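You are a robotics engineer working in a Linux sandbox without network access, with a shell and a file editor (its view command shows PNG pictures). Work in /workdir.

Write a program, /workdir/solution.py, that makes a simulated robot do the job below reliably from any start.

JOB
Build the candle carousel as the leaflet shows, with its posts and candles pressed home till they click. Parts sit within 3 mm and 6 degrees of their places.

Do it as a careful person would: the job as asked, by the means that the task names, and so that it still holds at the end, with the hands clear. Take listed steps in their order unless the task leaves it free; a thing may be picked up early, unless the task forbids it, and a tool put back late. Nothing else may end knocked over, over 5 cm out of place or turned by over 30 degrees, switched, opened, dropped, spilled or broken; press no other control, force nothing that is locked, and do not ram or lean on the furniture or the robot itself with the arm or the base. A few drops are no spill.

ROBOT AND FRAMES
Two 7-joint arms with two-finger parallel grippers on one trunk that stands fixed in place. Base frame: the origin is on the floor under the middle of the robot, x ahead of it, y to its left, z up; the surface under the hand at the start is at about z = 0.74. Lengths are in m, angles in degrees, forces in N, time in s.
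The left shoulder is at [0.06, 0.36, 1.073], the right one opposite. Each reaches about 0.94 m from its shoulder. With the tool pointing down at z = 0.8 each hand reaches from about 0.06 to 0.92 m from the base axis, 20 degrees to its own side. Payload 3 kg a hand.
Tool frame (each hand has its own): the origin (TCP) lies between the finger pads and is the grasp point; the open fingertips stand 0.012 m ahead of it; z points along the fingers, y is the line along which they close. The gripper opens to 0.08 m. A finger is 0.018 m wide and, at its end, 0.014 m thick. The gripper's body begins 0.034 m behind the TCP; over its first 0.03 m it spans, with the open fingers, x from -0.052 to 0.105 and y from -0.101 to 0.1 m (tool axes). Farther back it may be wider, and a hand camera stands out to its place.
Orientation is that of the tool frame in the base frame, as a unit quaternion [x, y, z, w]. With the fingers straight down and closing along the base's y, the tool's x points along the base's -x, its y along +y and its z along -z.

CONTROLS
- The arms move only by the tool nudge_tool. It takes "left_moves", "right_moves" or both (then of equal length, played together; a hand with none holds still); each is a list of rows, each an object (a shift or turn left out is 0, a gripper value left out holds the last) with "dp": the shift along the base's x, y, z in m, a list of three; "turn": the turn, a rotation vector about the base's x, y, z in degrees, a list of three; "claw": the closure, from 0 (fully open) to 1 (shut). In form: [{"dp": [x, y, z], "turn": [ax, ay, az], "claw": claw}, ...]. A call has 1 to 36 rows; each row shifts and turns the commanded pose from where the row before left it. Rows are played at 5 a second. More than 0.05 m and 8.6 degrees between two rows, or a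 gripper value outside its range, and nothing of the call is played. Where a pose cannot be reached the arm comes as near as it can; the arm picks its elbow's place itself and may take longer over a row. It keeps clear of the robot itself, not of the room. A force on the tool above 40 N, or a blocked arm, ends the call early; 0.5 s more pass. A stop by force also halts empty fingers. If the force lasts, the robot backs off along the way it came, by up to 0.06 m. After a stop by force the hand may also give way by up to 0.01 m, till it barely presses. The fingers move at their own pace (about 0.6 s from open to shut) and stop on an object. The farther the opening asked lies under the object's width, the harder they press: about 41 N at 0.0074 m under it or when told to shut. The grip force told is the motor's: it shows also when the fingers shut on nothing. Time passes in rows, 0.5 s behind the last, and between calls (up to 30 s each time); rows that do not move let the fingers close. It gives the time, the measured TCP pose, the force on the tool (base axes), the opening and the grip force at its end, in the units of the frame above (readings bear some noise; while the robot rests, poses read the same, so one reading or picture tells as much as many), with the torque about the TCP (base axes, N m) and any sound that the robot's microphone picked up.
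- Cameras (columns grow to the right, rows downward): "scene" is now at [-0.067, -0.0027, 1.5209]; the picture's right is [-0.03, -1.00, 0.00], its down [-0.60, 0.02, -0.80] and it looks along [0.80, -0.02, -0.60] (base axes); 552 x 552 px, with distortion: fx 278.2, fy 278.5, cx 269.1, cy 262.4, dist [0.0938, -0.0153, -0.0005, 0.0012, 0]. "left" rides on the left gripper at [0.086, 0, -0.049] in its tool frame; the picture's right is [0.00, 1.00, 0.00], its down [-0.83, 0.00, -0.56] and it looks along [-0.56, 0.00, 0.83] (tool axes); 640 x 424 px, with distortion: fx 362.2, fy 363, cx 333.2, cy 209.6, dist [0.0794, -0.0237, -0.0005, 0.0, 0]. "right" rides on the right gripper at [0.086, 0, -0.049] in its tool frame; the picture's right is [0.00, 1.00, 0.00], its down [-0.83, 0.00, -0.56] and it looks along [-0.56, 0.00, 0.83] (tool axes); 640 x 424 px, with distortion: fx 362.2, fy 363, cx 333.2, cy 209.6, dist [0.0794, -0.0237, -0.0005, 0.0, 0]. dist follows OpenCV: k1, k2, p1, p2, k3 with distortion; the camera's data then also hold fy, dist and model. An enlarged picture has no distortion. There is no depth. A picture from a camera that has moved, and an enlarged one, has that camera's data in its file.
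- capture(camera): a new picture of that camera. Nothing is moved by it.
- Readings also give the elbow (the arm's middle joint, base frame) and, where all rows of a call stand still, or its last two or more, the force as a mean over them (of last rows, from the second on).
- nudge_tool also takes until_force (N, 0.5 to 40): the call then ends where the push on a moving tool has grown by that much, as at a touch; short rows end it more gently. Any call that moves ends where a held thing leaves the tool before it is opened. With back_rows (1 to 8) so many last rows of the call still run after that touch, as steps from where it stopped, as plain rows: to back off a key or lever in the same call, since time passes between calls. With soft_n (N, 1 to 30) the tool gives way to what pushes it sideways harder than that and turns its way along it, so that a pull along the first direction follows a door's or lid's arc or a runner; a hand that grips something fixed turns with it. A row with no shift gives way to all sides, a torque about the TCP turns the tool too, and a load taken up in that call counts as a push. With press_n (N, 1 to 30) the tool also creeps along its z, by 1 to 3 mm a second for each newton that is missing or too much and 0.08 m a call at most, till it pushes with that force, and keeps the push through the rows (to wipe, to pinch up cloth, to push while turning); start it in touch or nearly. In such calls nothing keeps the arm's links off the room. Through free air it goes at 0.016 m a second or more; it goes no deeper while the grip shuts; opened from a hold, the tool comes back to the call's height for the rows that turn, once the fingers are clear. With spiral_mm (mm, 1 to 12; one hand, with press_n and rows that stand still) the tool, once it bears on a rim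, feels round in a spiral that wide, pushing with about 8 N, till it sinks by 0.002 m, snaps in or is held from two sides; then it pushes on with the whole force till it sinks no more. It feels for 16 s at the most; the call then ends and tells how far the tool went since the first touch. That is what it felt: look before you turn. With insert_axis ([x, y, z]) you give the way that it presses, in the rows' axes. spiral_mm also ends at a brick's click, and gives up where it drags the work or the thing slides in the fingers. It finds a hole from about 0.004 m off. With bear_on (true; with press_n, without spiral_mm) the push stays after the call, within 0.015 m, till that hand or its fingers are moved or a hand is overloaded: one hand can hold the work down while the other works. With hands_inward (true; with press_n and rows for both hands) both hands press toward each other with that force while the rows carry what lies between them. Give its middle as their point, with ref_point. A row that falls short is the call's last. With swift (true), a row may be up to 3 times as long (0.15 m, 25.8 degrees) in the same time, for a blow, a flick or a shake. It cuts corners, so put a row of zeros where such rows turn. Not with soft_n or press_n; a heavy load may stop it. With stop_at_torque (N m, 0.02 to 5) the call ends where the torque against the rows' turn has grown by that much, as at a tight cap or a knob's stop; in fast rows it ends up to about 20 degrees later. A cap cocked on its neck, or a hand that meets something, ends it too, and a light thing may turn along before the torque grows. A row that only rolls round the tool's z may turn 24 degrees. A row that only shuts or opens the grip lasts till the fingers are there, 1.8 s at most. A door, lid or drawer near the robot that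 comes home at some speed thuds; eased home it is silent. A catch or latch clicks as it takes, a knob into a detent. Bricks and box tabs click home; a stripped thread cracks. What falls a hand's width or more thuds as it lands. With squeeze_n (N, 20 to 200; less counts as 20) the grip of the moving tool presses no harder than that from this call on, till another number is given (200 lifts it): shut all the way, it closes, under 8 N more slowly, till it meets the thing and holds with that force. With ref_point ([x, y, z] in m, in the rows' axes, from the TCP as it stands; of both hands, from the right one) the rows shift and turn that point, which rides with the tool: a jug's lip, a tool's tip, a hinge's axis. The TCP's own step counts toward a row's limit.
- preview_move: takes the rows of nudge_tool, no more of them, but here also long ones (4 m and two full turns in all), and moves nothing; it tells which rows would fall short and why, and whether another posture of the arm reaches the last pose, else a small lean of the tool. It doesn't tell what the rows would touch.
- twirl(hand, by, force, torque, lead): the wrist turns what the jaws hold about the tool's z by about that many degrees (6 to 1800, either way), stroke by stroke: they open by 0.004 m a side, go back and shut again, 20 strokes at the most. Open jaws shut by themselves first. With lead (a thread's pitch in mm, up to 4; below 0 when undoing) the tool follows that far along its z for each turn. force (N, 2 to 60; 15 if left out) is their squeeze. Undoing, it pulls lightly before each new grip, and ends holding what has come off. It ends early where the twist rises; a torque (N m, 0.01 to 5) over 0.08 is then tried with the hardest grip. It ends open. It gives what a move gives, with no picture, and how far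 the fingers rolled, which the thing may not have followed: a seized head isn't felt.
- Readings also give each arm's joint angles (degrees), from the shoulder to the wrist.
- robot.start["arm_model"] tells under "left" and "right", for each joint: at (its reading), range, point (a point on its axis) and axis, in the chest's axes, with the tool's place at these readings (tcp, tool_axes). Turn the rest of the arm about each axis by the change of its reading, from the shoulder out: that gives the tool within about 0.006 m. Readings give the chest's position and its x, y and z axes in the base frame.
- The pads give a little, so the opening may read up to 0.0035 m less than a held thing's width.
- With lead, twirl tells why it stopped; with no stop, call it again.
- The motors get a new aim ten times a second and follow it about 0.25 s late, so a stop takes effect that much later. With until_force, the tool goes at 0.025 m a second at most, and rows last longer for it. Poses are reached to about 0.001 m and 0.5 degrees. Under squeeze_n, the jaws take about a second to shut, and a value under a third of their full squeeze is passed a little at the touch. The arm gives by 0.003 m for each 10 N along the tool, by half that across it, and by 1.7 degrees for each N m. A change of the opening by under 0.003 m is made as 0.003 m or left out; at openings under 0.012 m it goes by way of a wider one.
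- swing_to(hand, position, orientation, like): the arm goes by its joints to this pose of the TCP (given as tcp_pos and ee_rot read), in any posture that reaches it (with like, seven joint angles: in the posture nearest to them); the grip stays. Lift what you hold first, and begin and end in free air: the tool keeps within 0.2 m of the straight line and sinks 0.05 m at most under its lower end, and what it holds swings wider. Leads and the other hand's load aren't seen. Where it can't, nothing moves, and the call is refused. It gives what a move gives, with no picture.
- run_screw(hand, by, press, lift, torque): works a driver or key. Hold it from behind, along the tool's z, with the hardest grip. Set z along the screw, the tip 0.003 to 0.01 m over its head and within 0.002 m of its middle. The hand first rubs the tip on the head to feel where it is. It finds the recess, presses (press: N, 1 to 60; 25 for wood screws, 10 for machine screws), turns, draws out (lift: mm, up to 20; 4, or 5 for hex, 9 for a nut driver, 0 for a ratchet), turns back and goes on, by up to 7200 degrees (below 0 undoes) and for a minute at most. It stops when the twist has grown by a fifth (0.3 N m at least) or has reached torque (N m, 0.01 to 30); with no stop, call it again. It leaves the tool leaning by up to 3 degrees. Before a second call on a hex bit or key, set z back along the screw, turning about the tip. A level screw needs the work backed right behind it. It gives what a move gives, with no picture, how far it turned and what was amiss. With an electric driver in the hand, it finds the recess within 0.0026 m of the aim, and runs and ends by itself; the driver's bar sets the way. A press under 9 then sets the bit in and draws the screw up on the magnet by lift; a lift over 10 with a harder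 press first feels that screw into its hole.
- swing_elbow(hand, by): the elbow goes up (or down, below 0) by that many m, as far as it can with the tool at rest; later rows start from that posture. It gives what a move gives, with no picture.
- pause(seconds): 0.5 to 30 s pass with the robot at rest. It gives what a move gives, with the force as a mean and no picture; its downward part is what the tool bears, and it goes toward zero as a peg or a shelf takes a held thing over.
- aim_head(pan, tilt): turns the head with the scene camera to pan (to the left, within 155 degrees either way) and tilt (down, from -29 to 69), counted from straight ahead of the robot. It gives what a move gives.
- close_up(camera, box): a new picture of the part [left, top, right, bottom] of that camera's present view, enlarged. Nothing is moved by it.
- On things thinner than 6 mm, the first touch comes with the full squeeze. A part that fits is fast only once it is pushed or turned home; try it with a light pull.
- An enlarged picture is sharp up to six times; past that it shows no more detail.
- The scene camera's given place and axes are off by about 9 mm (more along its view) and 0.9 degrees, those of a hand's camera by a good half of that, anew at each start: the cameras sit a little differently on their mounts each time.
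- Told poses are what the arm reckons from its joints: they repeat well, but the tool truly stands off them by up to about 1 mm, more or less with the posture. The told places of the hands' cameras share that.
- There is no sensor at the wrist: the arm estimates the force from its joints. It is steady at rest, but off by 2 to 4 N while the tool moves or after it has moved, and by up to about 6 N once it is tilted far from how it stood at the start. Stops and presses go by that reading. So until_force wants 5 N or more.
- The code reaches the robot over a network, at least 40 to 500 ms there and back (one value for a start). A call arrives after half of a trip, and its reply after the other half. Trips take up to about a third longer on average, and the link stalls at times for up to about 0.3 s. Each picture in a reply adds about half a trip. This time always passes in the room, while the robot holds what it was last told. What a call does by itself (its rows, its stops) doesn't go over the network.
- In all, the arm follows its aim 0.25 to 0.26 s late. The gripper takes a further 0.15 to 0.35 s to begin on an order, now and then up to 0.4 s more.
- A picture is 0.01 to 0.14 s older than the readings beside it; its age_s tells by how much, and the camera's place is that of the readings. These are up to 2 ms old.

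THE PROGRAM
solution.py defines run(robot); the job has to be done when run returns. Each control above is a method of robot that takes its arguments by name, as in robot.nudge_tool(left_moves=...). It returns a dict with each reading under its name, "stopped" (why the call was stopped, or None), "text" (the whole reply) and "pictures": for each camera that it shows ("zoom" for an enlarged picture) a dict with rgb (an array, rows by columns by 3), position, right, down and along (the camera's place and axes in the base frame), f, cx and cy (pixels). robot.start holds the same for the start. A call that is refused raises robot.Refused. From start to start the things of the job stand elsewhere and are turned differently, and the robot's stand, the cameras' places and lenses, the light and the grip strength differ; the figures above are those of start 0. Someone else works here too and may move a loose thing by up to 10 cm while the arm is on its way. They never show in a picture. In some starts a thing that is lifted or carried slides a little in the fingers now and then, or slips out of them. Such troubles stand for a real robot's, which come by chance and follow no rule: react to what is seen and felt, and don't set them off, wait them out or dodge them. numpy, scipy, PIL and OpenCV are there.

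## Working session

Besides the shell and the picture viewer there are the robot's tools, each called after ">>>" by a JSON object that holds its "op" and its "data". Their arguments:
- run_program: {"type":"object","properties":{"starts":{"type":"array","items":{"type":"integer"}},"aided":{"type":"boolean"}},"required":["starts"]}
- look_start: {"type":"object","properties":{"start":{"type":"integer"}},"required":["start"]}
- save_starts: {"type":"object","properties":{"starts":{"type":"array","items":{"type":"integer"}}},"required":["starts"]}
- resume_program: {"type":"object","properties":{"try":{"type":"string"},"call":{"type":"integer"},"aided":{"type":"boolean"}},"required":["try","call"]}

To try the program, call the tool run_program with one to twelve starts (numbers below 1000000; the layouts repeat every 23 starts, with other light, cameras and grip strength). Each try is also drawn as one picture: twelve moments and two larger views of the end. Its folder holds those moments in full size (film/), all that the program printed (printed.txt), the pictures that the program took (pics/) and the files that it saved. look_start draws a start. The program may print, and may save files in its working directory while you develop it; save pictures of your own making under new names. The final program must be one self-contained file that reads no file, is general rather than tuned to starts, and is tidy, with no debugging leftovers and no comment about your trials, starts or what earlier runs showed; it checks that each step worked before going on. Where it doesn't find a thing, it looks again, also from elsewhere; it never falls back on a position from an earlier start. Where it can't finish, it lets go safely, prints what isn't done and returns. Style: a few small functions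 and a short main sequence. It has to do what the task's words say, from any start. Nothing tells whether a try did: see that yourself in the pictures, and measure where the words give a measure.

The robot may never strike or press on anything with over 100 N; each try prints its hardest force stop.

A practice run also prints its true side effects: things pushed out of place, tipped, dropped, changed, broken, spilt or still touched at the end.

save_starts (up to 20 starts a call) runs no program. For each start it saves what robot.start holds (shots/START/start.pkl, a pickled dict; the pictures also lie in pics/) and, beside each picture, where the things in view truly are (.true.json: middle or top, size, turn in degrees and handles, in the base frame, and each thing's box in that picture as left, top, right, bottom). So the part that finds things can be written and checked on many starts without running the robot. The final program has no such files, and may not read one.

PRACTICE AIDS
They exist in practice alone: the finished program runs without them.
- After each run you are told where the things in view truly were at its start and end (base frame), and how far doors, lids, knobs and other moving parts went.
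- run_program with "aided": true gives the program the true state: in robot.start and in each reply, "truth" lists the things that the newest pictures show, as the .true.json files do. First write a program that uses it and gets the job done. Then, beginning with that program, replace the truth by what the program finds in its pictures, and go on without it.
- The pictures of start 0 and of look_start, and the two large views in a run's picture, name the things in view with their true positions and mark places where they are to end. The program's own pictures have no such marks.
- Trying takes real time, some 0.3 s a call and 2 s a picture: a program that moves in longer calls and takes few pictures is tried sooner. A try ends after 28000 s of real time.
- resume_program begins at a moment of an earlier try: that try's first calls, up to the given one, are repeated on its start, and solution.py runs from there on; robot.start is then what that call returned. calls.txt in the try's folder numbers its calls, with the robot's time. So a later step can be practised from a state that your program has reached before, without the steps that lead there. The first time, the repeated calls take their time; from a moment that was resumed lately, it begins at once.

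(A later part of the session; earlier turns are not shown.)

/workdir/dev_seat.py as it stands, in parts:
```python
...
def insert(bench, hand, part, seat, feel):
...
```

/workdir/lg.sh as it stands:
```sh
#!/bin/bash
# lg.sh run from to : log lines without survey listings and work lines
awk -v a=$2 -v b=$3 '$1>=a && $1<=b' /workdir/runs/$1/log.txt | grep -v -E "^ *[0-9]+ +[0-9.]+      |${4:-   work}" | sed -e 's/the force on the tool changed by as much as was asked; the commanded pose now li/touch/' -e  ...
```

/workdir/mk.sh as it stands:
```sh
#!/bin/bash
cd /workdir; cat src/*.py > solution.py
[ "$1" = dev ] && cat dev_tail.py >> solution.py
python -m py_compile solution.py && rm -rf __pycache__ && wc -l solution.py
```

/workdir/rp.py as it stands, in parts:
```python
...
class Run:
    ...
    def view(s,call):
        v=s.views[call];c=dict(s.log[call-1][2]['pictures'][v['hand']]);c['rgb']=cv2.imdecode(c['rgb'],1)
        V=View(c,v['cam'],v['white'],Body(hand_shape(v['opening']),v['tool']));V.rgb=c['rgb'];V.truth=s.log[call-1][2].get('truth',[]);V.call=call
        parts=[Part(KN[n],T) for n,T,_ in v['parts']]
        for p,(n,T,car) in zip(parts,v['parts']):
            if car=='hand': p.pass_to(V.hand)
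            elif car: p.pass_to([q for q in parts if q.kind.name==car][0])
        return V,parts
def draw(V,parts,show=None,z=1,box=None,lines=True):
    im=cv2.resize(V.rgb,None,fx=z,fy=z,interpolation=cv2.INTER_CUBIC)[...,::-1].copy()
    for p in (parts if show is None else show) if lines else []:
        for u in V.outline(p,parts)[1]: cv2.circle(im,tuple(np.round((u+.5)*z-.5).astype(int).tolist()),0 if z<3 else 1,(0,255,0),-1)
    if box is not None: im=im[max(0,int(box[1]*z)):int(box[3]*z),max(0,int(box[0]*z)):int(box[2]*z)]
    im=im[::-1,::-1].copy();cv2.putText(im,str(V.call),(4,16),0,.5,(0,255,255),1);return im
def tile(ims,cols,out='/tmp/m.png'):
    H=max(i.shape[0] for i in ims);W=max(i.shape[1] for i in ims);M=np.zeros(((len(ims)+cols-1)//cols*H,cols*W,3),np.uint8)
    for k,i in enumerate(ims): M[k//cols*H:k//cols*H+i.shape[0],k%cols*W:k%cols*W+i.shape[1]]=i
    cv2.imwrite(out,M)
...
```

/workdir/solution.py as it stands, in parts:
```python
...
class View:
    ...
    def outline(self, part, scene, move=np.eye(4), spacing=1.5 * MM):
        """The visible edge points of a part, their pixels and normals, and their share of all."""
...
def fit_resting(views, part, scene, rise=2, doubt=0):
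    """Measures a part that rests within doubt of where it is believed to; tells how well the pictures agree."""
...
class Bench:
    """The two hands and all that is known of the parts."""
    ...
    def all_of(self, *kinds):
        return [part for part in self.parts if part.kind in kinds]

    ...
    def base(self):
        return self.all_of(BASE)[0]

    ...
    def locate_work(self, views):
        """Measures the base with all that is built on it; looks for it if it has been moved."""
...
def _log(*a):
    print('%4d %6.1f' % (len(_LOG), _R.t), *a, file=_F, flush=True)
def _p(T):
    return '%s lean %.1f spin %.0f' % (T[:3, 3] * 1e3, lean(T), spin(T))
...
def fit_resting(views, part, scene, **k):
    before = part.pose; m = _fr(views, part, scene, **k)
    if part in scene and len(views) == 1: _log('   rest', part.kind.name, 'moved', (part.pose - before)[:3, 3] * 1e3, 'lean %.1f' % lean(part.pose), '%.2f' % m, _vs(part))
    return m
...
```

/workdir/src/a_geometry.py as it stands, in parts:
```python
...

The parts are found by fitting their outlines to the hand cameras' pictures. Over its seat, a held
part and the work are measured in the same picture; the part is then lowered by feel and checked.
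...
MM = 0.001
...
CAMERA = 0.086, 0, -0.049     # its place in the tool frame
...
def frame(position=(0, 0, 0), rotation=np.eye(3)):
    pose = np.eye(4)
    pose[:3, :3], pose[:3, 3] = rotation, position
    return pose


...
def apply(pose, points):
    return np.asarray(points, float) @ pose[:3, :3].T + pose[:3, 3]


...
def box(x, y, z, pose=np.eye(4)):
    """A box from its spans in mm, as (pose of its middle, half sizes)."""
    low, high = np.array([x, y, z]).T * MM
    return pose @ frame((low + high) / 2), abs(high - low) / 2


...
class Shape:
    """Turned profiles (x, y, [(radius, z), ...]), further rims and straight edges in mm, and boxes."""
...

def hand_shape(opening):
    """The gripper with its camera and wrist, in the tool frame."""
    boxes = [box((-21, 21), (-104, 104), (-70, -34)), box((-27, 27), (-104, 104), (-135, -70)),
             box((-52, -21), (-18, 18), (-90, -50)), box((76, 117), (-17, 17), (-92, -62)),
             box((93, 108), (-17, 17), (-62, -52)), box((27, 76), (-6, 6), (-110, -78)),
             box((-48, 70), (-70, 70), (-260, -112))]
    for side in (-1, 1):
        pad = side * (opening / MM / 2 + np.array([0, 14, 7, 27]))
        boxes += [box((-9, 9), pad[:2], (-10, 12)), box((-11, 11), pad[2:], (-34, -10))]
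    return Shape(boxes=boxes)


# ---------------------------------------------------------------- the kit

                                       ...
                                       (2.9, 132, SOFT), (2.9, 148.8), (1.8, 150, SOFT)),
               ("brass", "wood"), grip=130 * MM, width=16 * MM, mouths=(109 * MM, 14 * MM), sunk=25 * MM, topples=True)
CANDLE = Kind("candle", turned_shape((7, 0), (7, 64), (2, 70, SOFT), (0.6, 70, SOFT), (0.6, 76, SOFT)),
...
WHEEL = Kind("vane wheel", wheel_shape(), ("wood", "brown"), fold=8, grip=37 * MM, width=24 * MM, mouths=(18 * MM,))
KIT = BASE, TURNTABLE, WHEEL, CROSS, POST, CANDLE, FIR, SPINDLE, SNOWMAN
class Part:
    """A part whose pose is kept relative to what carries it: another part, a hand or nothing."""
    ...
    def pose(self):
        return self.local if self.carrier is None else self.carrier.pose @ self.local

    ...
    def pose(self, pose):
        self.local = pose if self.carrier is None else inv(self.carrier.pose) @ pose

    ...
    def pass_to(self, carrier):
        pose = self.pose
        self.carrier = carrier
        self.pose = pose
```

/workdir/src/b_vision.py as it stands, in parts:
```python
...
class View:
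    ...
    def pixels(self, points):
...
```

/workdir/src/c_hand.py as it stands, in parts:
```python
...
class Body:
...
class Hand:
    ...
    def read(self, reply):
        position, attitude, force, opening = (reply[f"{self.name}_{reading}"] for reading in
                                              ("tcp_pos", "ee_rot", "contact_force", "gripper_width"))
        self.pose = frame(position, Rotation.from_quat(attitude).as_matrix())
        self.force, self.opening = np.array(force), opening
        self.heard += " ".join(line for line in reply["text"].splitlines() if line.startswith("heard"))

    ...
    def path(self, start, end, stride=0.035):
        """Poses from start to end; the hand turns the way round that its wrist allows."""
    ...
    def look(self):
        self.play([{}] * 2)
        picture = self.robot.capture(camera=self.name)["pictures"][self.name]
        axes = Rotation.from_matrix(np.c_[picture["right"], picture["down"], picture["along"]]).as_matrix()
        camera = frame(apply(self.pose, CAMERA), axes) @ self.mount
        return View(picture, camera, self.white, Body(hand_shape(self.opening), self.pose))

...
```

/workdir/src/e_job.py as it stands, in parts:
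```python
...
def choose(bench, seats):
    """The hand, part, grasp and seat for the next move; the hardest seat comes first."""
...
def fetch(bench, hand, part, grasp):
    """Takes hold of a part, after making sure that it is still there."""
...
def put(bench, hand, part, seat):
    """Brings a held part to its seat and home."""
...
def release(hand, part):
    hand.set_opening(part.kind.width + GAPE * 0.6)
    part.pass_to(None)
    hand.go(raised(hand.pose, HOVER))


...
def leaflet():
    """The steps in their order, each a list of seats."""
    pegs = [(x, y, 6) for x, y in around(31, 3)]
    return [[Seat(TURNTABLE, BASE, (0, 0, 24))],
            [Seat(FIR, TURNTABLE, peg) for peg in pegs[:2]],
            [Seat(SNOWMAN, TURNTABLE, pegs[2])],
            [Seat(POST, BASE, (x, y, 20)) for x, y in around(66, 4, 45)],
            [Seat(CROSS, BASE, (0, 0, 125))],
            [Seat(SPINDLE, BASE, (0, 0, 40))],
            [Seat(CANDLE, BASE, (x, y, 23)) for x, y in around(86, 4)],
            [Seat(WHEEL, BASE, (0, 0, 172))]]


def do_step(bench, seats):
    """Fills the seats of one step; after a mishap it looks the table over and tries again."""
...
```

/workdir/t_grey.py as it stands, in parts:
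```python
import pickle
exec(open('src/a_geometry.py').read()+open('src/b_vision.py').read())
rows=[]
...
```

```bash
cd /workdir && sed -n '110,145p;250,300p' runs/012_start8/log.txt | sed -e 's/  */ /g' | cut -c1-170
```

```text
 264 460.3 CHOOSE 0s left post [864.2 313.4 746.5] lean 0.1 spin 0 | tool [864.3 313.5 834.5] lean 160.0 spin -30 | seat [ 46.7 -46.7 20. ]
 270 469.2 rest post moved [ 0.4 -0.3 -1.7] lean 0.1 0.90 vs truth [-0.5 1.2 -0.7]
 273 473.9 fetched [864.5 313.1 744.8] lean 0.1 spin 0 vs truth [-0.5 0.2 -1.7] w 15.6 local [30.4 0.2 82.6] lean 160.0 spin -29
 277 479.3 TROUBLE in locate_work the base is not where it was
 277 479.3 TROUBLE in measure_held the base is not where it was
 277 479.3 TROUBLE in put the base is not where it was
 300 513.4 work [661.1 58.4 739.8] lean 0.0 spin 0 0.87 vs truth [1.1 0.4 0.3]
 322 558.8 work [661. 58.4 739.8] lean 0.1 spin 1 0.81 vs truth [0.9 0.4 0.3]
 344 614.9 work [661. 58.5 739.9] lean 0.1 spin 0 0.81 vs truth [1. 0.5 0.4]
 344 614.9 TROUBLE in survey a candle is nowhere to be seen
 364 652.8 work [661.3 58.5 739.8] lean 0.1 spin 0 0.87 vs truth [1.3 0.5 0.3]
 386 696.8 work [661. 58.4 739.8] lean 0.1 spin 1 0.80 vs truth [1. 0.4 0.3]
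 408 749.7 work [661. 58.5 739.8] lean 0.0 spin 0 0.81 vs truth [1. 0.5 0.3]
 408 749.7 TROUBLE in survey a candle is nowhere to be seen
 428 788.9 work [661.1 58.8 740. ] lean 0.1 spin 0 0.87 vs truth [1.1 0.7 0.5]
 450 832.7 work [661. 58.8 740. ] lean 0.1 spin 1 0.81 vs truth [0.9 0.7 0.5]
 472 885.5 work [661. 58.7 740. ] lean 0.1 spin 0 0.82 vs truth [1. 0.7 0.5]
 472 885.5 survey 12 views 55s
 472 885.5 base [661. 58.7 740. ] lean 0.1 spin 0 0.82 
 472 885.5 cross [750.8 368.1 746.3] lean 0.1 spin 46 0.90 
 472 885.5 spindle [630.2 227.7 745.9] lean 3.0 spin 0 0.88 
 472 885.5 fir [630.1 58.1 769.6] lean 0.4 spin -29 0.69 seated
 472 885.5 fir [676. 85.9 769.9] lean 0.4 spin -149 0.75 seated
 472 885.5 post [707.3 105.7 760.1] lean 0.1 spin -59 0.83 seated
 472 885.5 post [614.7 11.6 759.9] lean 0.1 spin -14 0.81 seated
 472 885.5 snowman [677.1 32.2 770. ] lean 0.4 spin -14 0.79 seated
 472 885.5 vane wheel [ 811.7 -198.8 747.5] lean 0.2 spin 14 0.90 
 472 885.5 post [868.6 254.2 746.2] lean 0.1 spin 0 0.82 
 472 885.5 turntable [661.1 58.7 763.8] lean 0.4 spin 61 0.84 seated
 472 885.5 candle [ 606.1 -124.9 745.6] lean 0.0 spin 0 0.83 
 472 885.5 post [864.2 314.1 746.3] lean 0.1 spin -0 0.82 
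 472 885.5 candle [ 608.8 -186.1 745. ] lean 0.0 spin 0 0.83 
 472 885.5 candle [ 609.2 -244.3 745.9] lean 0.0 spin 0 0.81 
 472 885.5 candle [ 656. -237.7 751.7] lean 89.1 spin 135 0.45 
 472 885.5 base at [661. 58.7 740. ] lean 0.1 spin 0
 472 885.5 CHOOSE 0s left post [864.2 314.1 746.3] lean 0.1 spin -0 | tool [864.3 314.2 834.3] lean 160.0 spin -30 | seat [ 46.7 -46.7 20. ]
 643 1162.2 CHOOSE 2s right candle [ 609.2 -244.3 745.9] lean 0.0 spin 0 | tool [ 609.2 -244.3 801.9] lean 170.0 spin 75 | seat [-86. 0. 23.]
 650 1184.7 rest candle moved [0. 0. 0.] lean 0.0 0.00 vs truth [1.2 1.7 2.9]
 650 1184.7 TROUBLE in fetch the candle is not where it was
 670 1208.0 work [660.6 58.5 739.8] lean 0.1 spin 0 0.83 vs truth [0.6 0.5 0.3]
 692 1251.9 work [660.7 58.4 739.6] lean 0.2 spin 0 0.79 vs truth [0.6 0.4 0.1]
 714 1305.0 work [660.7 58.4 739.7] lean 0.2 spin 0 0.80 vs truth [0.6 0.4 0.2]
 714 1305.0 TROUBLE in survey a candle is nowhere to be seen
 734 1357.3 work [660.8 58.4 739.9] lean 0.2 spin 0 0.84 vs truth [0.7 0.4 0.4]
 734 1357.3 survey 4 views 5s
 734 1357.3 base [660.8 58.4 739.9] lean 0.2 spin 0 0.84 
 734 1357.3 cross [660.4 58.5 864.9] lean 0.2 spin 45 0.85 seated
 734 1357.3 spindle [660.7 58.4 776.2] lean 0.2 spin 0 0.77 seated
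 734 1357.3 fir [629.8 57.9 769.6] lean 0.4 spin -29 0.75 seated
 734 1357.3 fir [675.8 85.5 769.8] lean 0.4 spin -149 0.76 seated
 734 1357.3 post [707.1 105.3 760. ] lean 0.2 spin -59 0.83 seated
 734 1357.3 post [614.3 11.5 759.7] lean 0.2 spin -14 0.83 seated
 734 1357.3 snowman [676.7 31.8 769.9] lean 0.4 spin -15 0.78 seated
 734 1357.3 vane wheel [ 811.9 -199.1 747.1] lean 0.0 spin 14 0.88 
 734 1357.3 post [613.8 104.8 759.7] lean 0.2 spin -29 0.80 seated
 734 1357.3 turntable [660.8 58.4 763.8] lean 0.4 spin 61 0.90 seated
 734 1357.3 candle [746.7 58.9 763.1] lean 0.2 spin -119 0.00 seated
 734 1357.3 post [707.7 12. 760.1] lean 0.2 spin 61 0.00 seated
 734 1357.3 candle [660.2 144.4 762.8] lean 0.2 spin -45 0.76 seated
 734 1357.3 candle [739.1 62.1 744.1] lean 0.0 spin 0 0.00 
 734 1357.3 candle [718.7 71. 762.4] lean 0.0 spin 0 0.53 
 734 1357.3 base at [660.8 58.4 739.9] lean 0.2 spin 0
 734 1357.3 TROUBLE in choose no hand can bring a candle to its seat
 754 1386.0 work [660.5 58.6 739.9] lean 0.2 spin 0 0.85 vs truth [0.4 0.6 0.4]
 776 1426.5 work [660.5 58.6 739.8] lean 0.2 spin 0 0.81 vs truth [0.5 0.6 0.3]
 798 1477.0 work [660.6 58.5 739.8] lean 0.2 spin 0 0.80 vs truth [0.5 0.6 0.3]
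 798 1477.0 survey 12 views 49s
 798 1477.0 base [660.6 58.5 739.8] lean 0.2 spin 0 0.80 
 798 1477.0 cross [660.2 58.7 864.8] lean 0.2 spin 45 0.81 seated
 798 1477.0 spindle [660.5 58.6 776.1] lean 0.2 spin 0 0.73 seated
 798 1477.0 fir [629.6 58.1 769.6] lean 0.4 spin -29 0.69 seated
 798 1477.0 fir [675.6 85.7 769.9] lean 0.4 spin -149 0.66 seated
 798 1477.0 post [706.9 105.5 759.9] lean 0.2 spin -59 0.81 seated
 798 1477.0 post [614.1 11.6 759.7] lean 0.2 spin -14 0.82 seated
 798 1477.0 snowman [676.5 32. 770. ] lean 0.4 spin -15 0.73 seated
 798 1477.0 vane wheel [ 811.8 -198.7 747.2] lean 0.2 spin 14 0.90 
 798 1477.0 post [613.6 105. 759.6] lean 0.2 spin -29 0.80 seated
 798 1477.0 turntable [660.6 58.6 763.8] lean 0.4 spin 61 0.83 seated
 798 1477.0 candle [746.5 59.1 763.1] lean 0.2 spin -119 0.74 seated
 798 1477.0 post [707.4 12.2 760. ] lean 0.2 spin 61 0.79 seated
 798 1477.0 candle [660. 144.6 762.7] lean 0.2 spin -45 0.78 seated
 798 1477.0 candle [750.4 57.1 746. ] lean 0.0 spin 0 0.47 
 798 1477.0 candle [ 609.4 -244. 745.6] lean 0.0 spin 0 0.81 
 798 1477.0 base at [660.6 58.5 739.8] lean 0.2 spin 0
 798 1477.0 CHOOSE 3s right candle [ 609.4 -244. 745.6] lean 0.0 spin 0 | tool [ 609.4 -244. 801.6] lean 170.0 spin 45 | seat [-86. 0. 23.]
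 803 1508.0 rest candle moved [0. 0. 0.] lean 0.0 0.00 vs truth [1.4 2. 2.6]
 803 1508.0 TROUBLE in fetch the candle is not where it was
```

```bash
cd /workdir && python -c "
from rp import *
R=Run('012_start8'); print([c for c in R.views if 265<c<300 or 640<c<740])"; python rp.py 012_start8 277 650 650n 277n
```

```text
[270, 277, 286, 290, 296, 643, 650, 656, 660, 666, 670, 677, 681, 688, 692, 699, 703, 710, 714, 720, 724, 730, 734]
```

View /tmp/m.png

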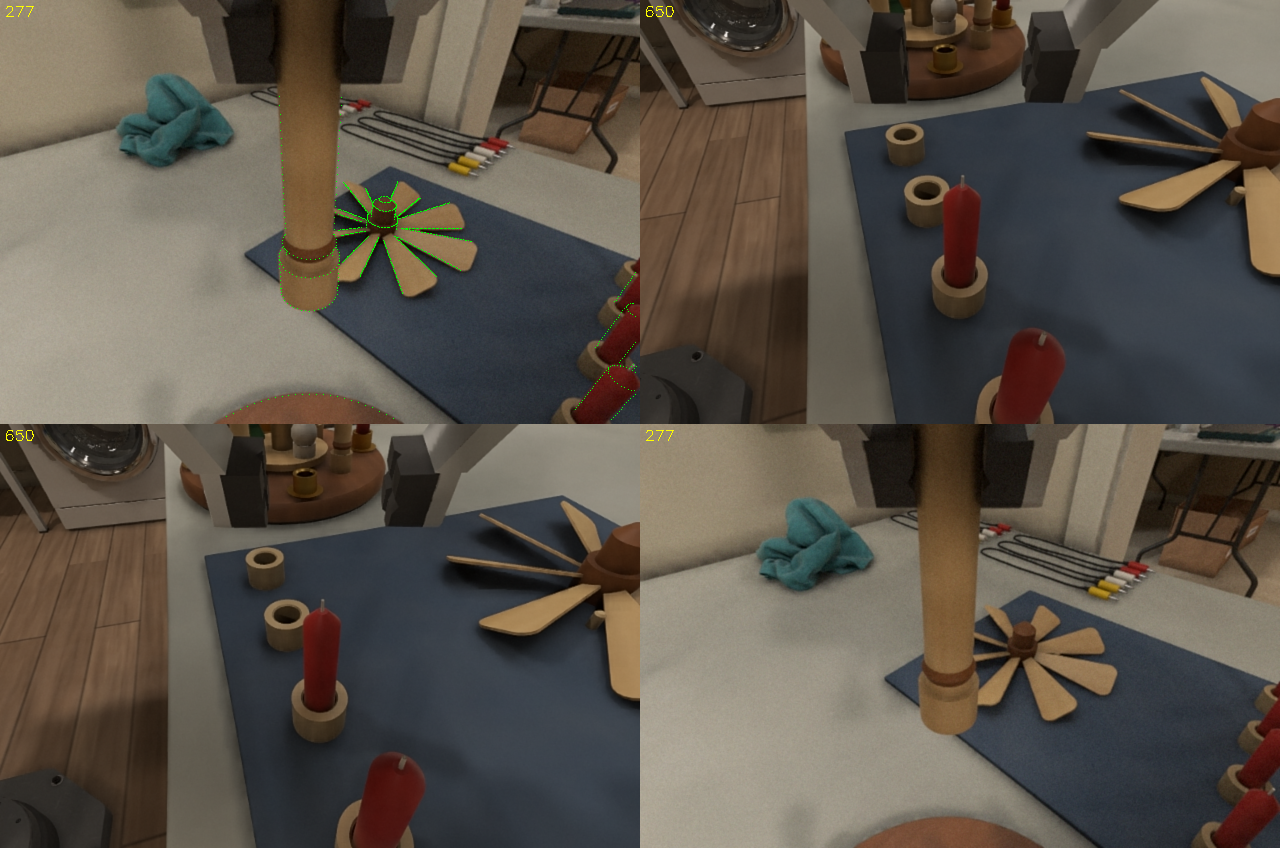

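```bash
cd /workdir && grep calibrated runs/01*/log.txt | cut -c1-150; python -c "
from rp import *
R=Run('012_start8'); V,parts=R.view(650); print(apply(inv(V.hand.pose),V.pose[:3,3])*1e3)"; ./lg.sh 012_start0 418 660
```

```text
runs/010_start0/log.txt:  30   55.4 calibrated left [ 4.4 -0.1 -4.1] [-2.   3.6 -0.7] [657.2  23.3 739.6] lean 0.1 spin -2 vs truth [ 0.2 -0.7  0.1]
runs/010_start0/log.txt:  48   82.2 calibrated right [-0.3 -1.9  5. ] [ 7.4 -1.9 -2.4] [656.5  24.  739.5] lean 0.0 spin -2 vs truth [-0.5  0.   0. ]
runs/011_start0/log.txt:  30   57.5 calibrated left [ 4.8 -0.2 -4.7] [-2.8  3.4 -1.4] [657.2  23.5 740.1] lean 0.1 spin -2 vs truth [ 0.3 -0.5  0.6]
runs/011_start0/log.txt:  48   84.1 calibrated right [-0.2 -2.1  5.2] [ 7.  -2.6 -2.1] [656.6  24.1 739.5] lean 0.0 spin -2 vs truth [-0.4  0.1 -0. ]
runs/011_start8/log.txt:  24   50.6 calibrated left [ 0.8 -1.2  4.9] [-1.3  3.3 -0.5] [782.8  58.1 740. ] lean 0.0 spin -0 vs truth [0.8 0.1 0.5]
runs/012_start0/log.txt:  30   55.0 calibrated left [ 4.7 -0.3 -3.6] [-2.3  4.  -2.4] [657.1  23.3 739.4] lean 0.1 spin -2 vs truth [ 0.1 -0.7 -0.1]
runs/012_start0/log.txt:  48   79.1 calibrated right [-0.4 -1.9  4.8] [ 6.8 -2.3 -2.7] [656.7  24.1 739.6] lean 0.0 spin -2 vs truth [-0.3  0.1  0.1]
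runs/012_start8/log.txt:  30   54.7 calibrated left [-0.  -0.8  5. ] [-0.7  6.3 -3.2] [782.8  58.  740.2] lean 0.0 spin 0 vs truth [ 0.8 -0.   0.7]
runs/012_start8/log.txt:  45   76.7 calibrated right [ 5.5 -1.5 -8.9] [-4.9  1.6  1.3] [782.4  57.6 739.8] lean 0.0 spin -0 vs truth [ 0.4 -0.4  0.3]
[ 92.2   5.5 -55.5]
 418 629.7 rest spindle moved [1. 0.6 0. ] lean 0.3 0.88 vs truth [ 0.3 0.5 -0.4]
 418 629.7 DONE spindle
 418 629.7 CHOOSE 8s left candle [ 563.8 -169.4 745.7] lean 0.0 spin 0 | tool [ 563.8 -169.4 801.7] lean 170.0 spin -60 | seat [86. 0. 23.]
 423 647.3 rest candle moved [ 1.9 -1.1 -0. ] lean 0.1 0.71 vs truth [ 0.7 -0.4 2.7]
 426 652.0 fetched [ 565.7 -170.4 745.7] lean 0.1 spin 0 vs truth [ 0.7 -0.4 2.7] w 13.8 local [ 9.6 1. 55.7] lean 170.2 spin -60
 430 658.9 held [ 3.4 1. 48.6] lean 176.5 spin -60 0.66 w 13.8 vs truth [-0.1 -1.3 9.9] 1.5s
 433 668.3 held [12.2 0.8 48.9] lean 167.7 spin -60 0.81 w 13.7 vs truth [ 1.8 -1. 8.9] 0.4s
 436 670.8 held [12.1 1. 49.4] lean 167.7 spin -60 0.74 w 13.7 vs truth [ 3.6 -0.8 7.4] 0.4s
 439 673.1 held [11.8 0.8 49.8] lean 167.8 spin -60 0.76 w 13.7 vs truth [ 2. -0.7 7.3] 0.4s
 439 673.1 aligned True [ 0.2 0.3 21.3] lean 0.3 spin -0 | tool [695. 23. 835.4] lean 167.7 spin 177
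 441 675.5 -> row 1 (left hand): touch [] [0.6953, 0.0226, 0.8321] [0.7, -0.4, -0.9] 0.0137
 441 675.5 inserted False [-0.1 0.4 18. ] lean 0.4 spin -0 [ 0.7 -0.4 -0.9]
 445 678.8 held [11.6 0.7 50. ] lean 168.0 spin -60 0.64 w 13.7 vs truth [ 1.8 -0.4 7.3] 1.3s
 448 686.5 held [11.6 0.7 50.3] lean 167.9 spin -60 0.78 w 13.7 vs truth [ 2.6 -0.7 6.4] 0.4s
 448 686.5 aligned True [ 0.4 -0.1 21.6] lean 0.1 spin 0 | tool [694.8 22.9 836. ] lean 168.1 spin 178
 450 688.9 -> row 1 (left hand): touch [] [0.6956, 0.0231, 0.8321] [0.8, -1.0, 1.0] 0.0137
 451 697.0 -> row 5 (left hand): it sank and bears again, or is held from two sides; the commanded pose is now th [] [0.6969, 0.0248, 0.8196] [0.2, 0.7, 0.8] 0.0137
 451 697.0 inserted False [-1.9 1.1 5.2] lean 0.6 spin 0 [0.2 0.7 0.8]
 455 700.5 held [12.1 0.9 50.6] lean 167.6 spin -60 0.67 w 13.7 vs truth [ 1.6 -1.2 6.5] 1.3s
 458 708.1 held [12. 0.7 50.8] lean 167.5 spin -60 0.84 w 13.7 vs truth [ 1.3 -0.8 6.4] 0.4s
 458 708.1 aligned True [ 0.4 -0. 21.4] lean 0.2 spin -0 | tool [694.5 23.9 836.6] lean 167.7 spin 177
 460 710.6 -> row 1 (left hand): touch [] [0.6945, 0.0235, 0.832] [0.9, 1.0, 1.7] 0.0137
 461 713.3 -> row 5 (left hand): it sank and bears again, or is held from two sides; the commanded pose is now th [] [0.6966, 0.0238, 0.8195] [0.4, -0.1, 2.3] 0.0137
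 461 713.3 inserted False [-0.9 2.3 4.3] lean 0.7 spin -0 [ 0.4 -0.1 2.3]
 465 716.6 held [11.9 0.8 50.9] lean 167.6 spin -60 0.74 w 13.7 vs truth [ 1.5 -1.2 6.1] 0.5s
 468 723.5 held [12.2 0.8 51.1] lean 167.3 spin -60 0.81 w 13.7 vs truth [ 1.4 -0.8 5.7] 0.4s
 468 723.5 aligned True [ 0.3 0.2 21.7] lean 0.1 spin -0 | tool [694.8 23.9 837.2] lean 167.3 spin 178
 470 726.4 -> row 1 (left hand): touch [] [0.6951, 0.024, 0.8196] [1.4, 0.0, 1.9] 0.0137
 471 743.6 inserted True [-0.5 3.4 2.9] lean 0.8 spin 0 [1.9 3.3 5.9]
 473 745.2 -> ['heard: snap'] [0.6971, 0.0222, 0.8179] [-4.3, 7.3, 15.8] 0.0137
 474 746.0 pressed True [0.3 4.7 4.3]
 479 750.8 rest candle moved [ 0.5 -0.1 -0.2] lean 0.0 0.71 vs truth [ 0.7 -1. 2.7]
 479 750.8 DONE candle
 479 750.8 CHOOSE 4s left candle [ 564.7 -229.1 745.3] lean 0.0 spin 0 | tool [ 564.7 -229.1 801.3] lean 160.0 spin -60 | seat [ 0. 86. 23.]
 485 768.0 rest candle moved [ 1.1 -1.8 0.1] lean 0.1 0.71 vs truth [ 0.8 -0.9 2.4]
 488 772.7 fetched [ 565.8 -230.9 745.4] lean 0.1 spin 0 vs truth [ 0.8 -0.9 2.4] w 13.8 local [19. -0.6 52.6] lean 160.1 spin -58
 492 779.8 held [15.3 0.5 54.7] lean 164.9 spin -58 0.71 w 13.8 vs truth [ 1.2 -1.6 1.2] 0.6s
 495 788.6 held [15.2 0.7 54.5] lean 165.1 spin -58 0.72 w 13.8 vs truth [ 1.3 -1.7 0.4] 0.4s
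 495 788.6 aligned True [ 0.3 0.1 22.6] lean 0.4 spin 0 | tool [610.9 110.5 842. ] lean 165.2 spin -91
 497 791.2 -> row 1 (left hand): touch [] [0.6109, 0.1109, 0.8312] [-1.0, 0.4, 0.7] 0.0137
 497 791.2 inserted False [-0.3 0.2 11.8] lean 0.1 spin -0 [-1. 0.4 0.7]
 501 794.5 held [13.3 0.6 46.6] lean 164.9 spin -58 0.62 w 13.7 vs truth [ 0.5 -1.6 8.5] 1.4s
 504 802.6 held [20.9 0.8 45.4] lean 156.6 spin -56 0.69 w 13.7 vs truth [1. 1.1 7.7] 0.5s
 507 805.3 held [21.4 0.9 46.5] lean 156.7 spin -56 0.75 w 13.7 vs truth [1.4 2.2 6.6] 0.4s
 507 805.3 aligned True [ 0.1 0.1 20.9] lean 0.2 spin -0 | tool [611.1 109.9 834.8] lean 156.8 spin -91
 509 807.7 -> row 1 (left hand): touch [] [0.6101, 0.11, 0.8313] [0.7, -0.6, -0.6] 0.0137
 510 815.2 -> row 5 (left hand): it sank and bears again, or is held from two sides; the commanded pose is now th [] [0.6108, 0.1138, 0.819] [-0.7, 0.8, 2.6] 0.0137
 510 815.2 inserted False [-1.3 3.3 5.1] lean 0.8 spin 0 [-0.7 0.8 2.6]
 514 818.5 held [12.8 0.5 58. ] lean 169.2 spin -59 0.68 w 13.7 vs truth [ 0.8 -2.2 -1.5] 1.4s
 517 825.9 held [13. 0.2 58.1] lean 169.3 spin -59 0.71 w 13.7 vs truth [ 0.5 -2.5 -2.1] 0.4s
 520 828.4 held [13.2 0.5 57.8] lean 169.1 spin -59 0.71 w 13.7 vs truth [ 0.9 -2. -2.1] 0.4s
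 520 828.4 aligned True [ 0.1 -0.3 22.2] lean 0.3 spin -0 | tool [610.7 108.9 844.2] lean 169.3 spin -90
 522 831.2 -> row 1 (left hand): touch [] [0.6106, 0.1094, 0.8308] [0.4, -0.4, 0.5] 0.0137
 523 848.4 inserted False [-4.9 6.5 8.7] lean 0.6 spin -0 [-7.3 -1.9 8.9]
 528 852.5 held [14.8 -0. 50.4] lean 166.9 spin -59 0.69 w 13.7 vs truth [1.1 1.9 4.2] 1.2s
 531 860.3 held [14.8 0.4 50.6] lean 166.9 spin -59 0.81 w 13.7 vs truth [0.6 1.6 4.1] 0.4s
 531 860.3 aligned True [-0.4 -0.1 21.4] lean 0.2 spin -0 | tool [609.2 109.7 836.8] lean 166.8 spin -90
 533 863.3 -> row 1 (left hand): touch ['heard: snap'] [0.6096, 0.1101, 0.8171] [0.0, 0.5, -0.3] 0.0137
 533 863.3 inserted True [0.1 0.1 1.7] lean 0.6 spin -0 [ 0. 0.5 -0.3]
 534 864.1 pressed True [-0.1 1.4 -0.5]
 538 867.3 rest candle moved [ 0.1 -0.3 0.1] lean 0.1 0.69 vs truth [ 0.9 -1.1 2.8]
 538 867.3 DONE candle
 538 867.3 CHOOSE 2s right candle [ 565.6 -289.4 744. ] lean 0.0 spin 0 | tool [ 565.6 -289.4 800. ] lean 170.0 spin 60 | seat [-86. 0. 23.]
 545 888.8 rest candle moved [ 0. -0.2 0.1] lean 0.0 0.73 vs truth [0.7 0.4 1.1]
 548 893.7 fetched [ 565.7 -289.6 744.1] lean 0.0 spin 0 vs truth [0.7 0.4 1.1] w 13.8 local [ 8.8 0.4 54.8] lean 170.0 spin 59
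 552 899.0 held [ 7.8 -0.7 54.6] lean 170.7 spin 59 0.80 w 13.8 vs truth [0.8 0.2 1.6] 0.6s
 555 906.0 held [ 7.5 -0.7 54.7] lean 171.1 spin 59 0.83 w 13.7 vs truth [1.1 0.4 1.7] 0.4s
 558 908.3 held [ 7.3 -0.6 54.7] lean 171.4 spin 59 0.84 w 13.7 vs truth [1.1 0. 1.7] 0.5s
 561 910.7 held [ 7.3 -0.7 54.9] lean 171.6 spin 59 0.83 w 13.7 vs truth [ 1.7 -0.4 1.6] 0.5s
 561 910.7 aligned True [-0.1 -0.1 21.5] lean 0.1 spin 0 | tool [519.9 28. 840. ] lean 171.6 spin -1
 563 913.5 -> row 1 (right hand): the force on the tool changed by as much as was asked; the commanded pose now l [] [0.5199, 0.0285, 0.8301] [-0.4, 0.1, 1.2] 0.0137
 563 913.5 inserted False [-0.5 0.2 11.6] lean 0.1 spin 0 [-0.4 0.1 1.2]
 567 917.0 held [ 7.2 -0.7 54.7] lean 171.8 spin 59 0.86 w 13.7 vs truth [ 0.9 -0.7 1.2] 0.6s
 570 923.9 held [ 7.5 -0.7 54.9] lean 171.9 spin 59 0.83 w 13.7 vs truth [ 1.5 -0.2 1. ] 0.4s
 570 923.9 aligned True [-0.3 -0.1 22.3] lean 0.4 spin -0 | tool [520.1 28.5 840.4] lean 171.6 spin -1
 572 926.6 -> row 1 (right hand): the force on the tool changed by as much as was asked; the commanded pose now l [] [0.5201, 0.0284, 0.83] [-0.4, 0.1, 0.8] 0.0137
 573 933.6 -> row 5 (right hand): it sank and bears again, or is held from two sides; the commanded pose is now t [] [0.5233, 0.0286, 0.8175] [0.1, -1.1, 2.2] 0.0137
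 573 933.6 inserted True [ 1.1 2.7 -0.6] lean 0.3 spin 0 [ 0.1 -1.1 2.2]
 576 936.1 -> ['heard: snap'] [0.5223, 0.0288, 0.8163] [-7.7, -7.4, 18.7] 0.0137
 577 937.0 pressed True [-3.5 -0.7 -1.2]
 581 940.4 rest candle moved [-0.2 -0. -0.4] lean 0.0 0.71 vs truth [-0.6 -0.4 2.4]
 581 940.4 DONE candle
 581 940.4 CHOOSE 1s right candle [ 566.5 -349.9 744.5] lean 0.0 spin 0 | tool [ 566.5 -349.9 800.5] lean 170.0 spin 60 | seat [ -0. -86. 23.]
 587 952.9 rest candle moved [-1.1 -0.1 0. ] lean 0.0 0.76 vs truth [ 0.4 -0.1 1.5]
 590 957.7 fetched [ 565.4 -350. 744.5] lean 0.0 spin 0 vs truth [ 0.4 -0.1 1.5] w 13.8 local [ 9.3 0.2 54.8] lean 169.9 spin 59
 594 962.9 held [ 8. -0.1 55. ] lean 171.0 spin 59 0.71 w 13.8 vs truth [-0.2 0.6 1.8] 0.6s
 597 969.9 held [ 7.8 -0.9 54.9] lean 171.2 spin 59 0.88 w 13.7 vs truth [0.8 1.5 1.1] 0.5s
 600 972.3 held [ 8. -0.7 55. ] lean 171.2 spin 59 0.88 w 13.7 vs truth [0.4 1.3 1.3] 0.5s
 603 974.6 held [ 8. -0.7 54.9] lean 171.3 spin 58 0.87 w 13.7 vs truth [0. 1.4 1.3] 0.5s
 603 974.6 aligned True [-0. 0.5 22.5] lean 0.1 spin 0 | tool [606.2 -59. 840.8] lean 171.2 spin 89
 605 977.4 -> row 1 (right hand): the force on the tool changed by as much as was asked; the commanded pose now l [] [0.6071, -0.06, 0.8306] [-0.7, -0.4, 1.6] 0.0137
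 605 977.4 inserted False [ 0.3 -0.8 12.3] lean 0.1 spin 0 [-0.7 -0.4 1.6]
 609 980.7 held [ 1.1 -0.2 63.4] lean 178.9 spin 59 0.69 w 13.7 vs truth [ 0.2 3.7 -6.8] 0.9s
 612 987.7 held [ 1.7 -0.5 63.2] lean 178.5 spin 59 0.69 w 13.7 vs truth [ 0.3 2. -7. ] 0.4s
 615 990.0 held [ 1.9 -0.5 62.7] lean 178.4 spin 59 0.71 w 13.7 vs truth [ 0.2 2.4 -5.5] 0.4s
 618 992.4 held [ 2.3 -0.4 62.4] lean 178.3 spin 59 0.75 w 13.7 vs truth [ 0.6 2.1 -5.1] 0.5s
 618 992.4 aligned True [ 0.2 0.2 22.8] lean 0.2 spin -0 | tool [606.4 -58.5 848.4] lean 178.3 spin 88
 620 995.3 -> row 1 (right hand): the force on the tool changed by as much as was asked; the commanded pose now l [] [0.6063, -0.0597, 0.8308] [-0.2, -1.4, 1.1] 0.0137
 621 1011.2 -> row 5 (right hand): it sank and bears again, or is held from two sides; the commanded pose is now t [] [0.6089, -0.0675, 0.8162] [0.7, 0.6, 2.1] 0.0137
 621 1011.2 inserted True [-2. -9.2 -9.4] lean 0.5 spin -0 [0.7 0.6 2.1]
 628 1017.0 -> row 1 (right hand): the force on the tool passed its limit at 41 N (the readings are from after the [] [0.6113, -0.0671, 0.8141] [1.3, -0.4, 0.6] 0.0137
 628 1017.0 pressed False [ 1.3 -0.4 0.6]
 632 1020.5 held [12.7 -0.4 54.1] lean 168.5 spin 58 0.81 w 13.7 vs truth [ 0.7 1.2 -3.7] 1.0s
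 635 1028.1 held [13.5 -0.3 53.6] lean 168.1 spin 58 0.85 w 13.7 vs truth [ 0.5 2.2 -3.4] 0.4s
 635 1028.1 aligned True [-0.5 -0. 21.9] lean 0.5 spin 0 | tool [607.6 -57.6 839.8] lean 168.2 spin 89
 637 1030.9 -> row 1 (right hand): the force on the tool changed by as much as was asked; the commanded pose now l [] [0.6076, -0.0574, 0.8256] [-1.5, -0.6, 2.0] 0.0137
 638 1048.1 inserted False [3. 2. 5.9] lean 0.1 spin 0 [-3.4 0.2 7.4]
 643 1052.2 held [19.8 -0.3 50.1] lean 160.6 spin 58 0.79 w 13.7 vs truth [ 0.4 2.2 -3.3] 0.6s
 646 1059.2 held [20.5 -0.5 49.2] lean 160.1 spin 57 0.85 w 13.7 vs truth [ 0.3 2.1 -2.4] 0.5s
 649 1061.6 held [20.9 -0.5 48.5] lean 159.9 spin 57 0.90 w 13.7 vs truth [ 0.2 1.7 -2.1] 0.5s
 652 1063.9 held [21.4 -0.5 47.9] lean 159.5 spin 57 0.87 w 13.7 vs truth [ 0.2 1.2 -1.7] 0.5s
 655 1066.3 held [21.7 -0.5 47.3] lean 159.3 spin 57 0.88 w 13.7 vs truth [ 0.2 0.9 -1.3] 0.5s
 655 1066.3 aligned True [-0.6 -0.6 22. ] lean 0.4 spin -0 | tool [610.8 -60.4 836.7] lean 159.5 spin 89
 657 1069.1 -> row 1 (right hand): the force on the tool changed by as much as was asked; the commanded pose now l [] [0.6111, -0.0593, 0.8247] [0.4, 1.1, 2.0] 0.0137
 658 1086.3 inserted False [-1.4 5.2 9.2] lean 0.2 spin 0 [ 2.8 -0.6 6.1]
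 658 1086.3 TROUBLE in put the candle does not go onto its seat
```

```bash
cd /workdir && cat > /tmp/a.py <<'E'
import sys; sys.path.insert(0,'/workdir')
from rp import *
R=Run('012_start0');ims=[]
for c,cn in ((561,567),(603,609),(495,501)):
    V,parts=R.view(c);p=[p for p in parts if p.carrier is V.hand][0]
    uv=V.pixels(p.pose[None,:3,3])[0]
    bx=(uv[0]-70,uv[1]-60,uv[0]+70,uv[1]+170)
    ims+= [draw(V,parts,z=3,box=bx,lines=False)]
tile(ims,3)
E
python /tmp/a.py
```

```text
(no output)
```

View /tmp/m.png

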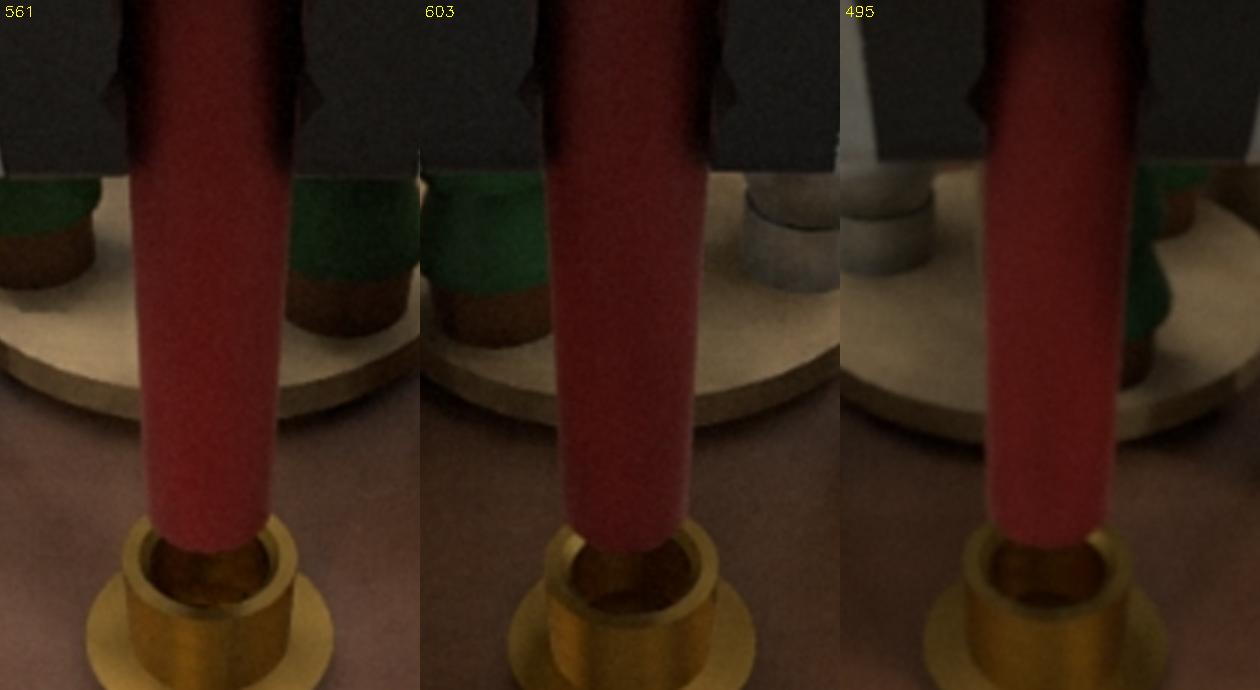

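```bash
cd /workdir && python - <<'E'
import re
s=open('src/a_geometry.py').read()
old=s[s.index('def hand_shape'):s.index('# ---------------------------------------------------------------- the kit')]
new='''def fingers(opening):
    spans = [side * (opening / MM / 2 + np.array([0, 14, 7, 27])) for side in (-1, 1)]
    return [piece for y in spans for piece in (box((-9, 9), y[:2], (-10, 12)), box((-11, 11), y[2:], (-34, -10)))]


def hand_shape(opening):
    """The gripper with its camera and wrist, in the tool frame."""
    return Shape(boxes=fingers(opening) + [
        box((-21, 21), (-104, 104), (-70, -34)), box((-27, 27), (-104, 104), (-135, -70)),
        box((-52, -21), (-18, 18), (-90, -50)), box((76, 117), (-17, 17), (-92, -62)),
        box((93, 108), (-17, 17), (-62, -52)), box((27, 76), (-6, 6), (-110, -78)),
        box((-48, 70), (-70, 70), (-260, -112))])


'''
s=s.replace(old,new).replace('mouths=(109 * MM, 14 * MM)','mouths=(113 * MM, 18 * MM)')
open('src/a_geometry.py','w').write(s)
s=open('src/c_hand.py').read()
s=s.replace('Body(hand_shape(self.opening), self.pose))','Body(Shape(boxes=fingers(self.opening)), self.pose))')
open('src/c_hand.py','w').write(s)
s=open('src/e_job.py').read()
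s=s.replace('(0, 0, 40))]','(0, 0, 36))]')
open('src/e_job.py','w').write(s)
s=open('rp.py').read()
s=s.replace("Body(hand_shape(v['opening']),v['tool'])","Body(Shape(boxes=fingers(v['opening'])),v['tool'])")
open('rp.py','w').write(s)
E
cat > mkres.py <<'E'
"""mkres.py run call [extra.py]: dev build that goes on from the state logged at the last look at or before call"""
import sys,os
from rp import *
R=Run(sys.argv[1]);call=int(sys.argv[2])
hands={}
for c,v in R.views.items():
    if c>call: break
    pic=R.log[c-1][2]['pictures']; pic=pic.get(v['hand'])
    last=v
    if pic is None: continue
    axes=Rotation.from_matrix(np.c_[pic["right"],pic["down"],pic["along"]]).as_matrix()
    hands[v['hand']]=((inv(frame(apply(v['tool'],CAMERA),axes))@v['cam']).tolist(),np.array(v['white']).tolist())
parts=[(n,T.tolist(),car if car!='hand' else last['hand']) for n,T,car in last['parts']]
os.system('./mk.sh dev')
open('solution.py','a').write(f'''

_HANDS={hands!r}
_PARTS={parts!r}
def _resume(robot):
    r=robot.pause(seconds=0.5)
    robot.start=dict(r,pictures={{n:dict(rgb=np.zeros((9,9,3),np.uint8)) for n in ('left','right')}})
    bench,steps=Bench(robot),leaflet()
    for h in bench.hands: h.mount,h.white=np.array(_HANDS[h.name][0]),np.array(_HANDS[h.name][1])
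    bench.parts=[Part([k for k in KIT if k.name==n][0],np.array(T)) for n,T,_ in _PARTS]
    for p,(n,T,car) in zip(bench.parts,_PARTS):
        if car in ('left','right'): p.pass_to([h for h in bench.hands if h.name==car][0])
        elif car: p.pass_to([q for q in bench.parts if q.kind.name==car][0])
    for seats in steps:
        for s in seats:
            for p in bench.all_of(s.kind):
                if norm((p.pose-s.pose(bench))[:3,3])<0.006 and p.carrier not in bench.hands:
                    s.filled=True; p.pass_to(bench.all_of(s.on)[0])
    return bench,steps
def _run(robot):
    bench,steps=_resume(robot)
    try:
        for seats in steps: do_step(bench,seats)
        print('built')
    except Trouble as e: print('stopped',e)
''')
if len(sys.argv)>3: open('solution.py','a').write(open(sys.argv[3]).read())
E
cat > /tmp/x1.py <<'E'
def _zooms(bench,hand,part,tag):
    v=hand.look(); _log('LOOK',tag,_p(part.local))
    pts=v.outline(part,[])[1]
    lo,hi=pts.min(0)-25,pts.max(0)+25
    r=_R.close_up(camera=hand.name,box=[int(max(lo[0],0)),int(max(lo[1],0)),int(min(hi[0],639)),int(min(hi[1],423))])
    _log('zoom',r['text'][:300],{k:x for k,x in r['pictures']['zoom'].items() if k!='rgb'},r['pictures']['zoom']['rgb'].shape)
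    u=v.pixels(part.pose[None,:3,3])[0]
    r=_R.close_up(camera=hand.name,box=[int(u[0]-53),int(u[1]-35),int(u[0]+53),int(u[1]+35)])
    _log('zoom',{k:x for k,x in r['pictures']['zoom'].items() if k!='rgb'},r['pictures']['zoom']['rgb'].shape,[t for t in r.get('truth',[]) if part.kind.name in t['name']])
def measure_held(bench,hand,part):
    _zooms(bench,hand,part,part.kind.name)
    try: bench.locate_work([_R.lastview])
    except Trouble: pass
def _run(robot):
    bench,steps=_resume(robot)
    try:
        for seats in steps[:-1]: do_step(bench,seats)
        global OVER
        OVER=0.03; WHEEL.mouths=(0.025,)
        hand, part, grasp, seat = choose(bench, steps[-1])
        fetch(bench, hand, part, grasp)
        put(bench, hand, part, seat)
        _log('SEAT',_p(inv(bench.base.pose)@part.pose))
        release(hand, part)
        v=hand.look(); fit_resting([v],part,bench.parts,rise=5);_log('SEAT',_p(inv(bench.base.pose)@part.pose))
    except Trouble as e: print('stopped',e)
E
python mkres.py 012_start0 362 /tmp/x1.py; sed -n '360,364p' runs/012_start0/calls.txt
```

```text
1111 solution.py
360 568.6 s nudge_tool
361 569.6 s nudge_tool
362 569.7 s capture
363 572.6 s nudge_tool
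364 574.2 s nudge_tool
```

>>> {"op": "resume_program", "data": {"try": "012_start0", "call": 362, "aided": true}}

```text
start 0: the program ran to its end; ended at 861 s after 219 calls; force stops 2, the hardest at 40 N; side effects: none; picture: runs/013_start0/film.png
truly, at the start (base frame, m): carousel base middle [0.657, 0.024, 0.758], turned 178.0 degrees; carousel turntable middle [0.665, 0.208, 0.761], turned -90.0 degrees; wooden snowman middle [0.565, 0.39, 0.773], turned -90.0 degrees; wooden fir middle [0.755, 0.207, 0.773], turned 174.0 degrees; wooden fir middle [0.599, 0.311, 0.773], turned 51.0 degrees; top cross middle [0.69, 0.35, 0.758], turned -90.0 degrees; brass spindle middle [0.578, 0.192, 0.821], turned -90.0 degrees; vane wheel middle [0.763, -0.315, 0.769], turned 12.0 degrees; turned post middle [0.815, 0.38, 0.804], turned -90.0 degrees; turned post middle [0.815, 0.32, 0.804], turned -90.0 degrees; turned post middle [0.815, 0.26, 0.804], turned -90.0 degrees; turned post middle [0.815, 0.2, 0.804], turned -90.0 degrees; slim candle middle [0.565, -0.17, 0.781], turned -90.0 degrees; slim candle middle [0.565, -0.23, 0.781], turned -90.0 degrees; slim candle middle [0.565, -0.29, 0.781], turned -90.0 degrees; slim candle middle [0.565, -0.35, 0.781], turned -90.0 degrees
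truly, at the end (base frame, m): carousel base middle [0.609, 0.025, 0.758], turned 178.0 degrees; carousel turntable middle [0.609, 0.026, 0.779], turned -46.0 degrees; wooden snowman middle [0.639, 0.017, 0.797], turned -61.0 degrees; wooden fir middle [0.587, 0.004, 0.797], turned -8.0 degrees; wooden fir middle [0.602, 0.056, 0.797], turned 25.0 degrees; top cross middle [0.609, 0.025, 0.877], turned -92.0 degrees; brass spindle middle [0.608, 0.025, 0.851], turned -152.0 degrees; vane wheel middle [0.609, 0.025, 0.931], turned 58.0 degrees; turned post middle [0.561, -0.02, 0.819], turned -137.0 degrees; turned post middle [0.655, -0.023, 0.819], turned -92.0 degrees; turned post middle [0.657, 0.071, 0.819], turned -136.0 degrees; turned post middle [0.564, 0.073, 0.819], turned -123.0 degrees; slim candle middle [0.695, 0.023, 0.798], turned 145.0 degrees; slim candle middle [0.612, 0.111, 0.798], turned -124.0 degrees; slim candle middle [0.523, 0.028, 0.798], turned -151.0 degrees; slim candle middle [0.607, -0.061, 0.798], turned -57.0 degrees
```

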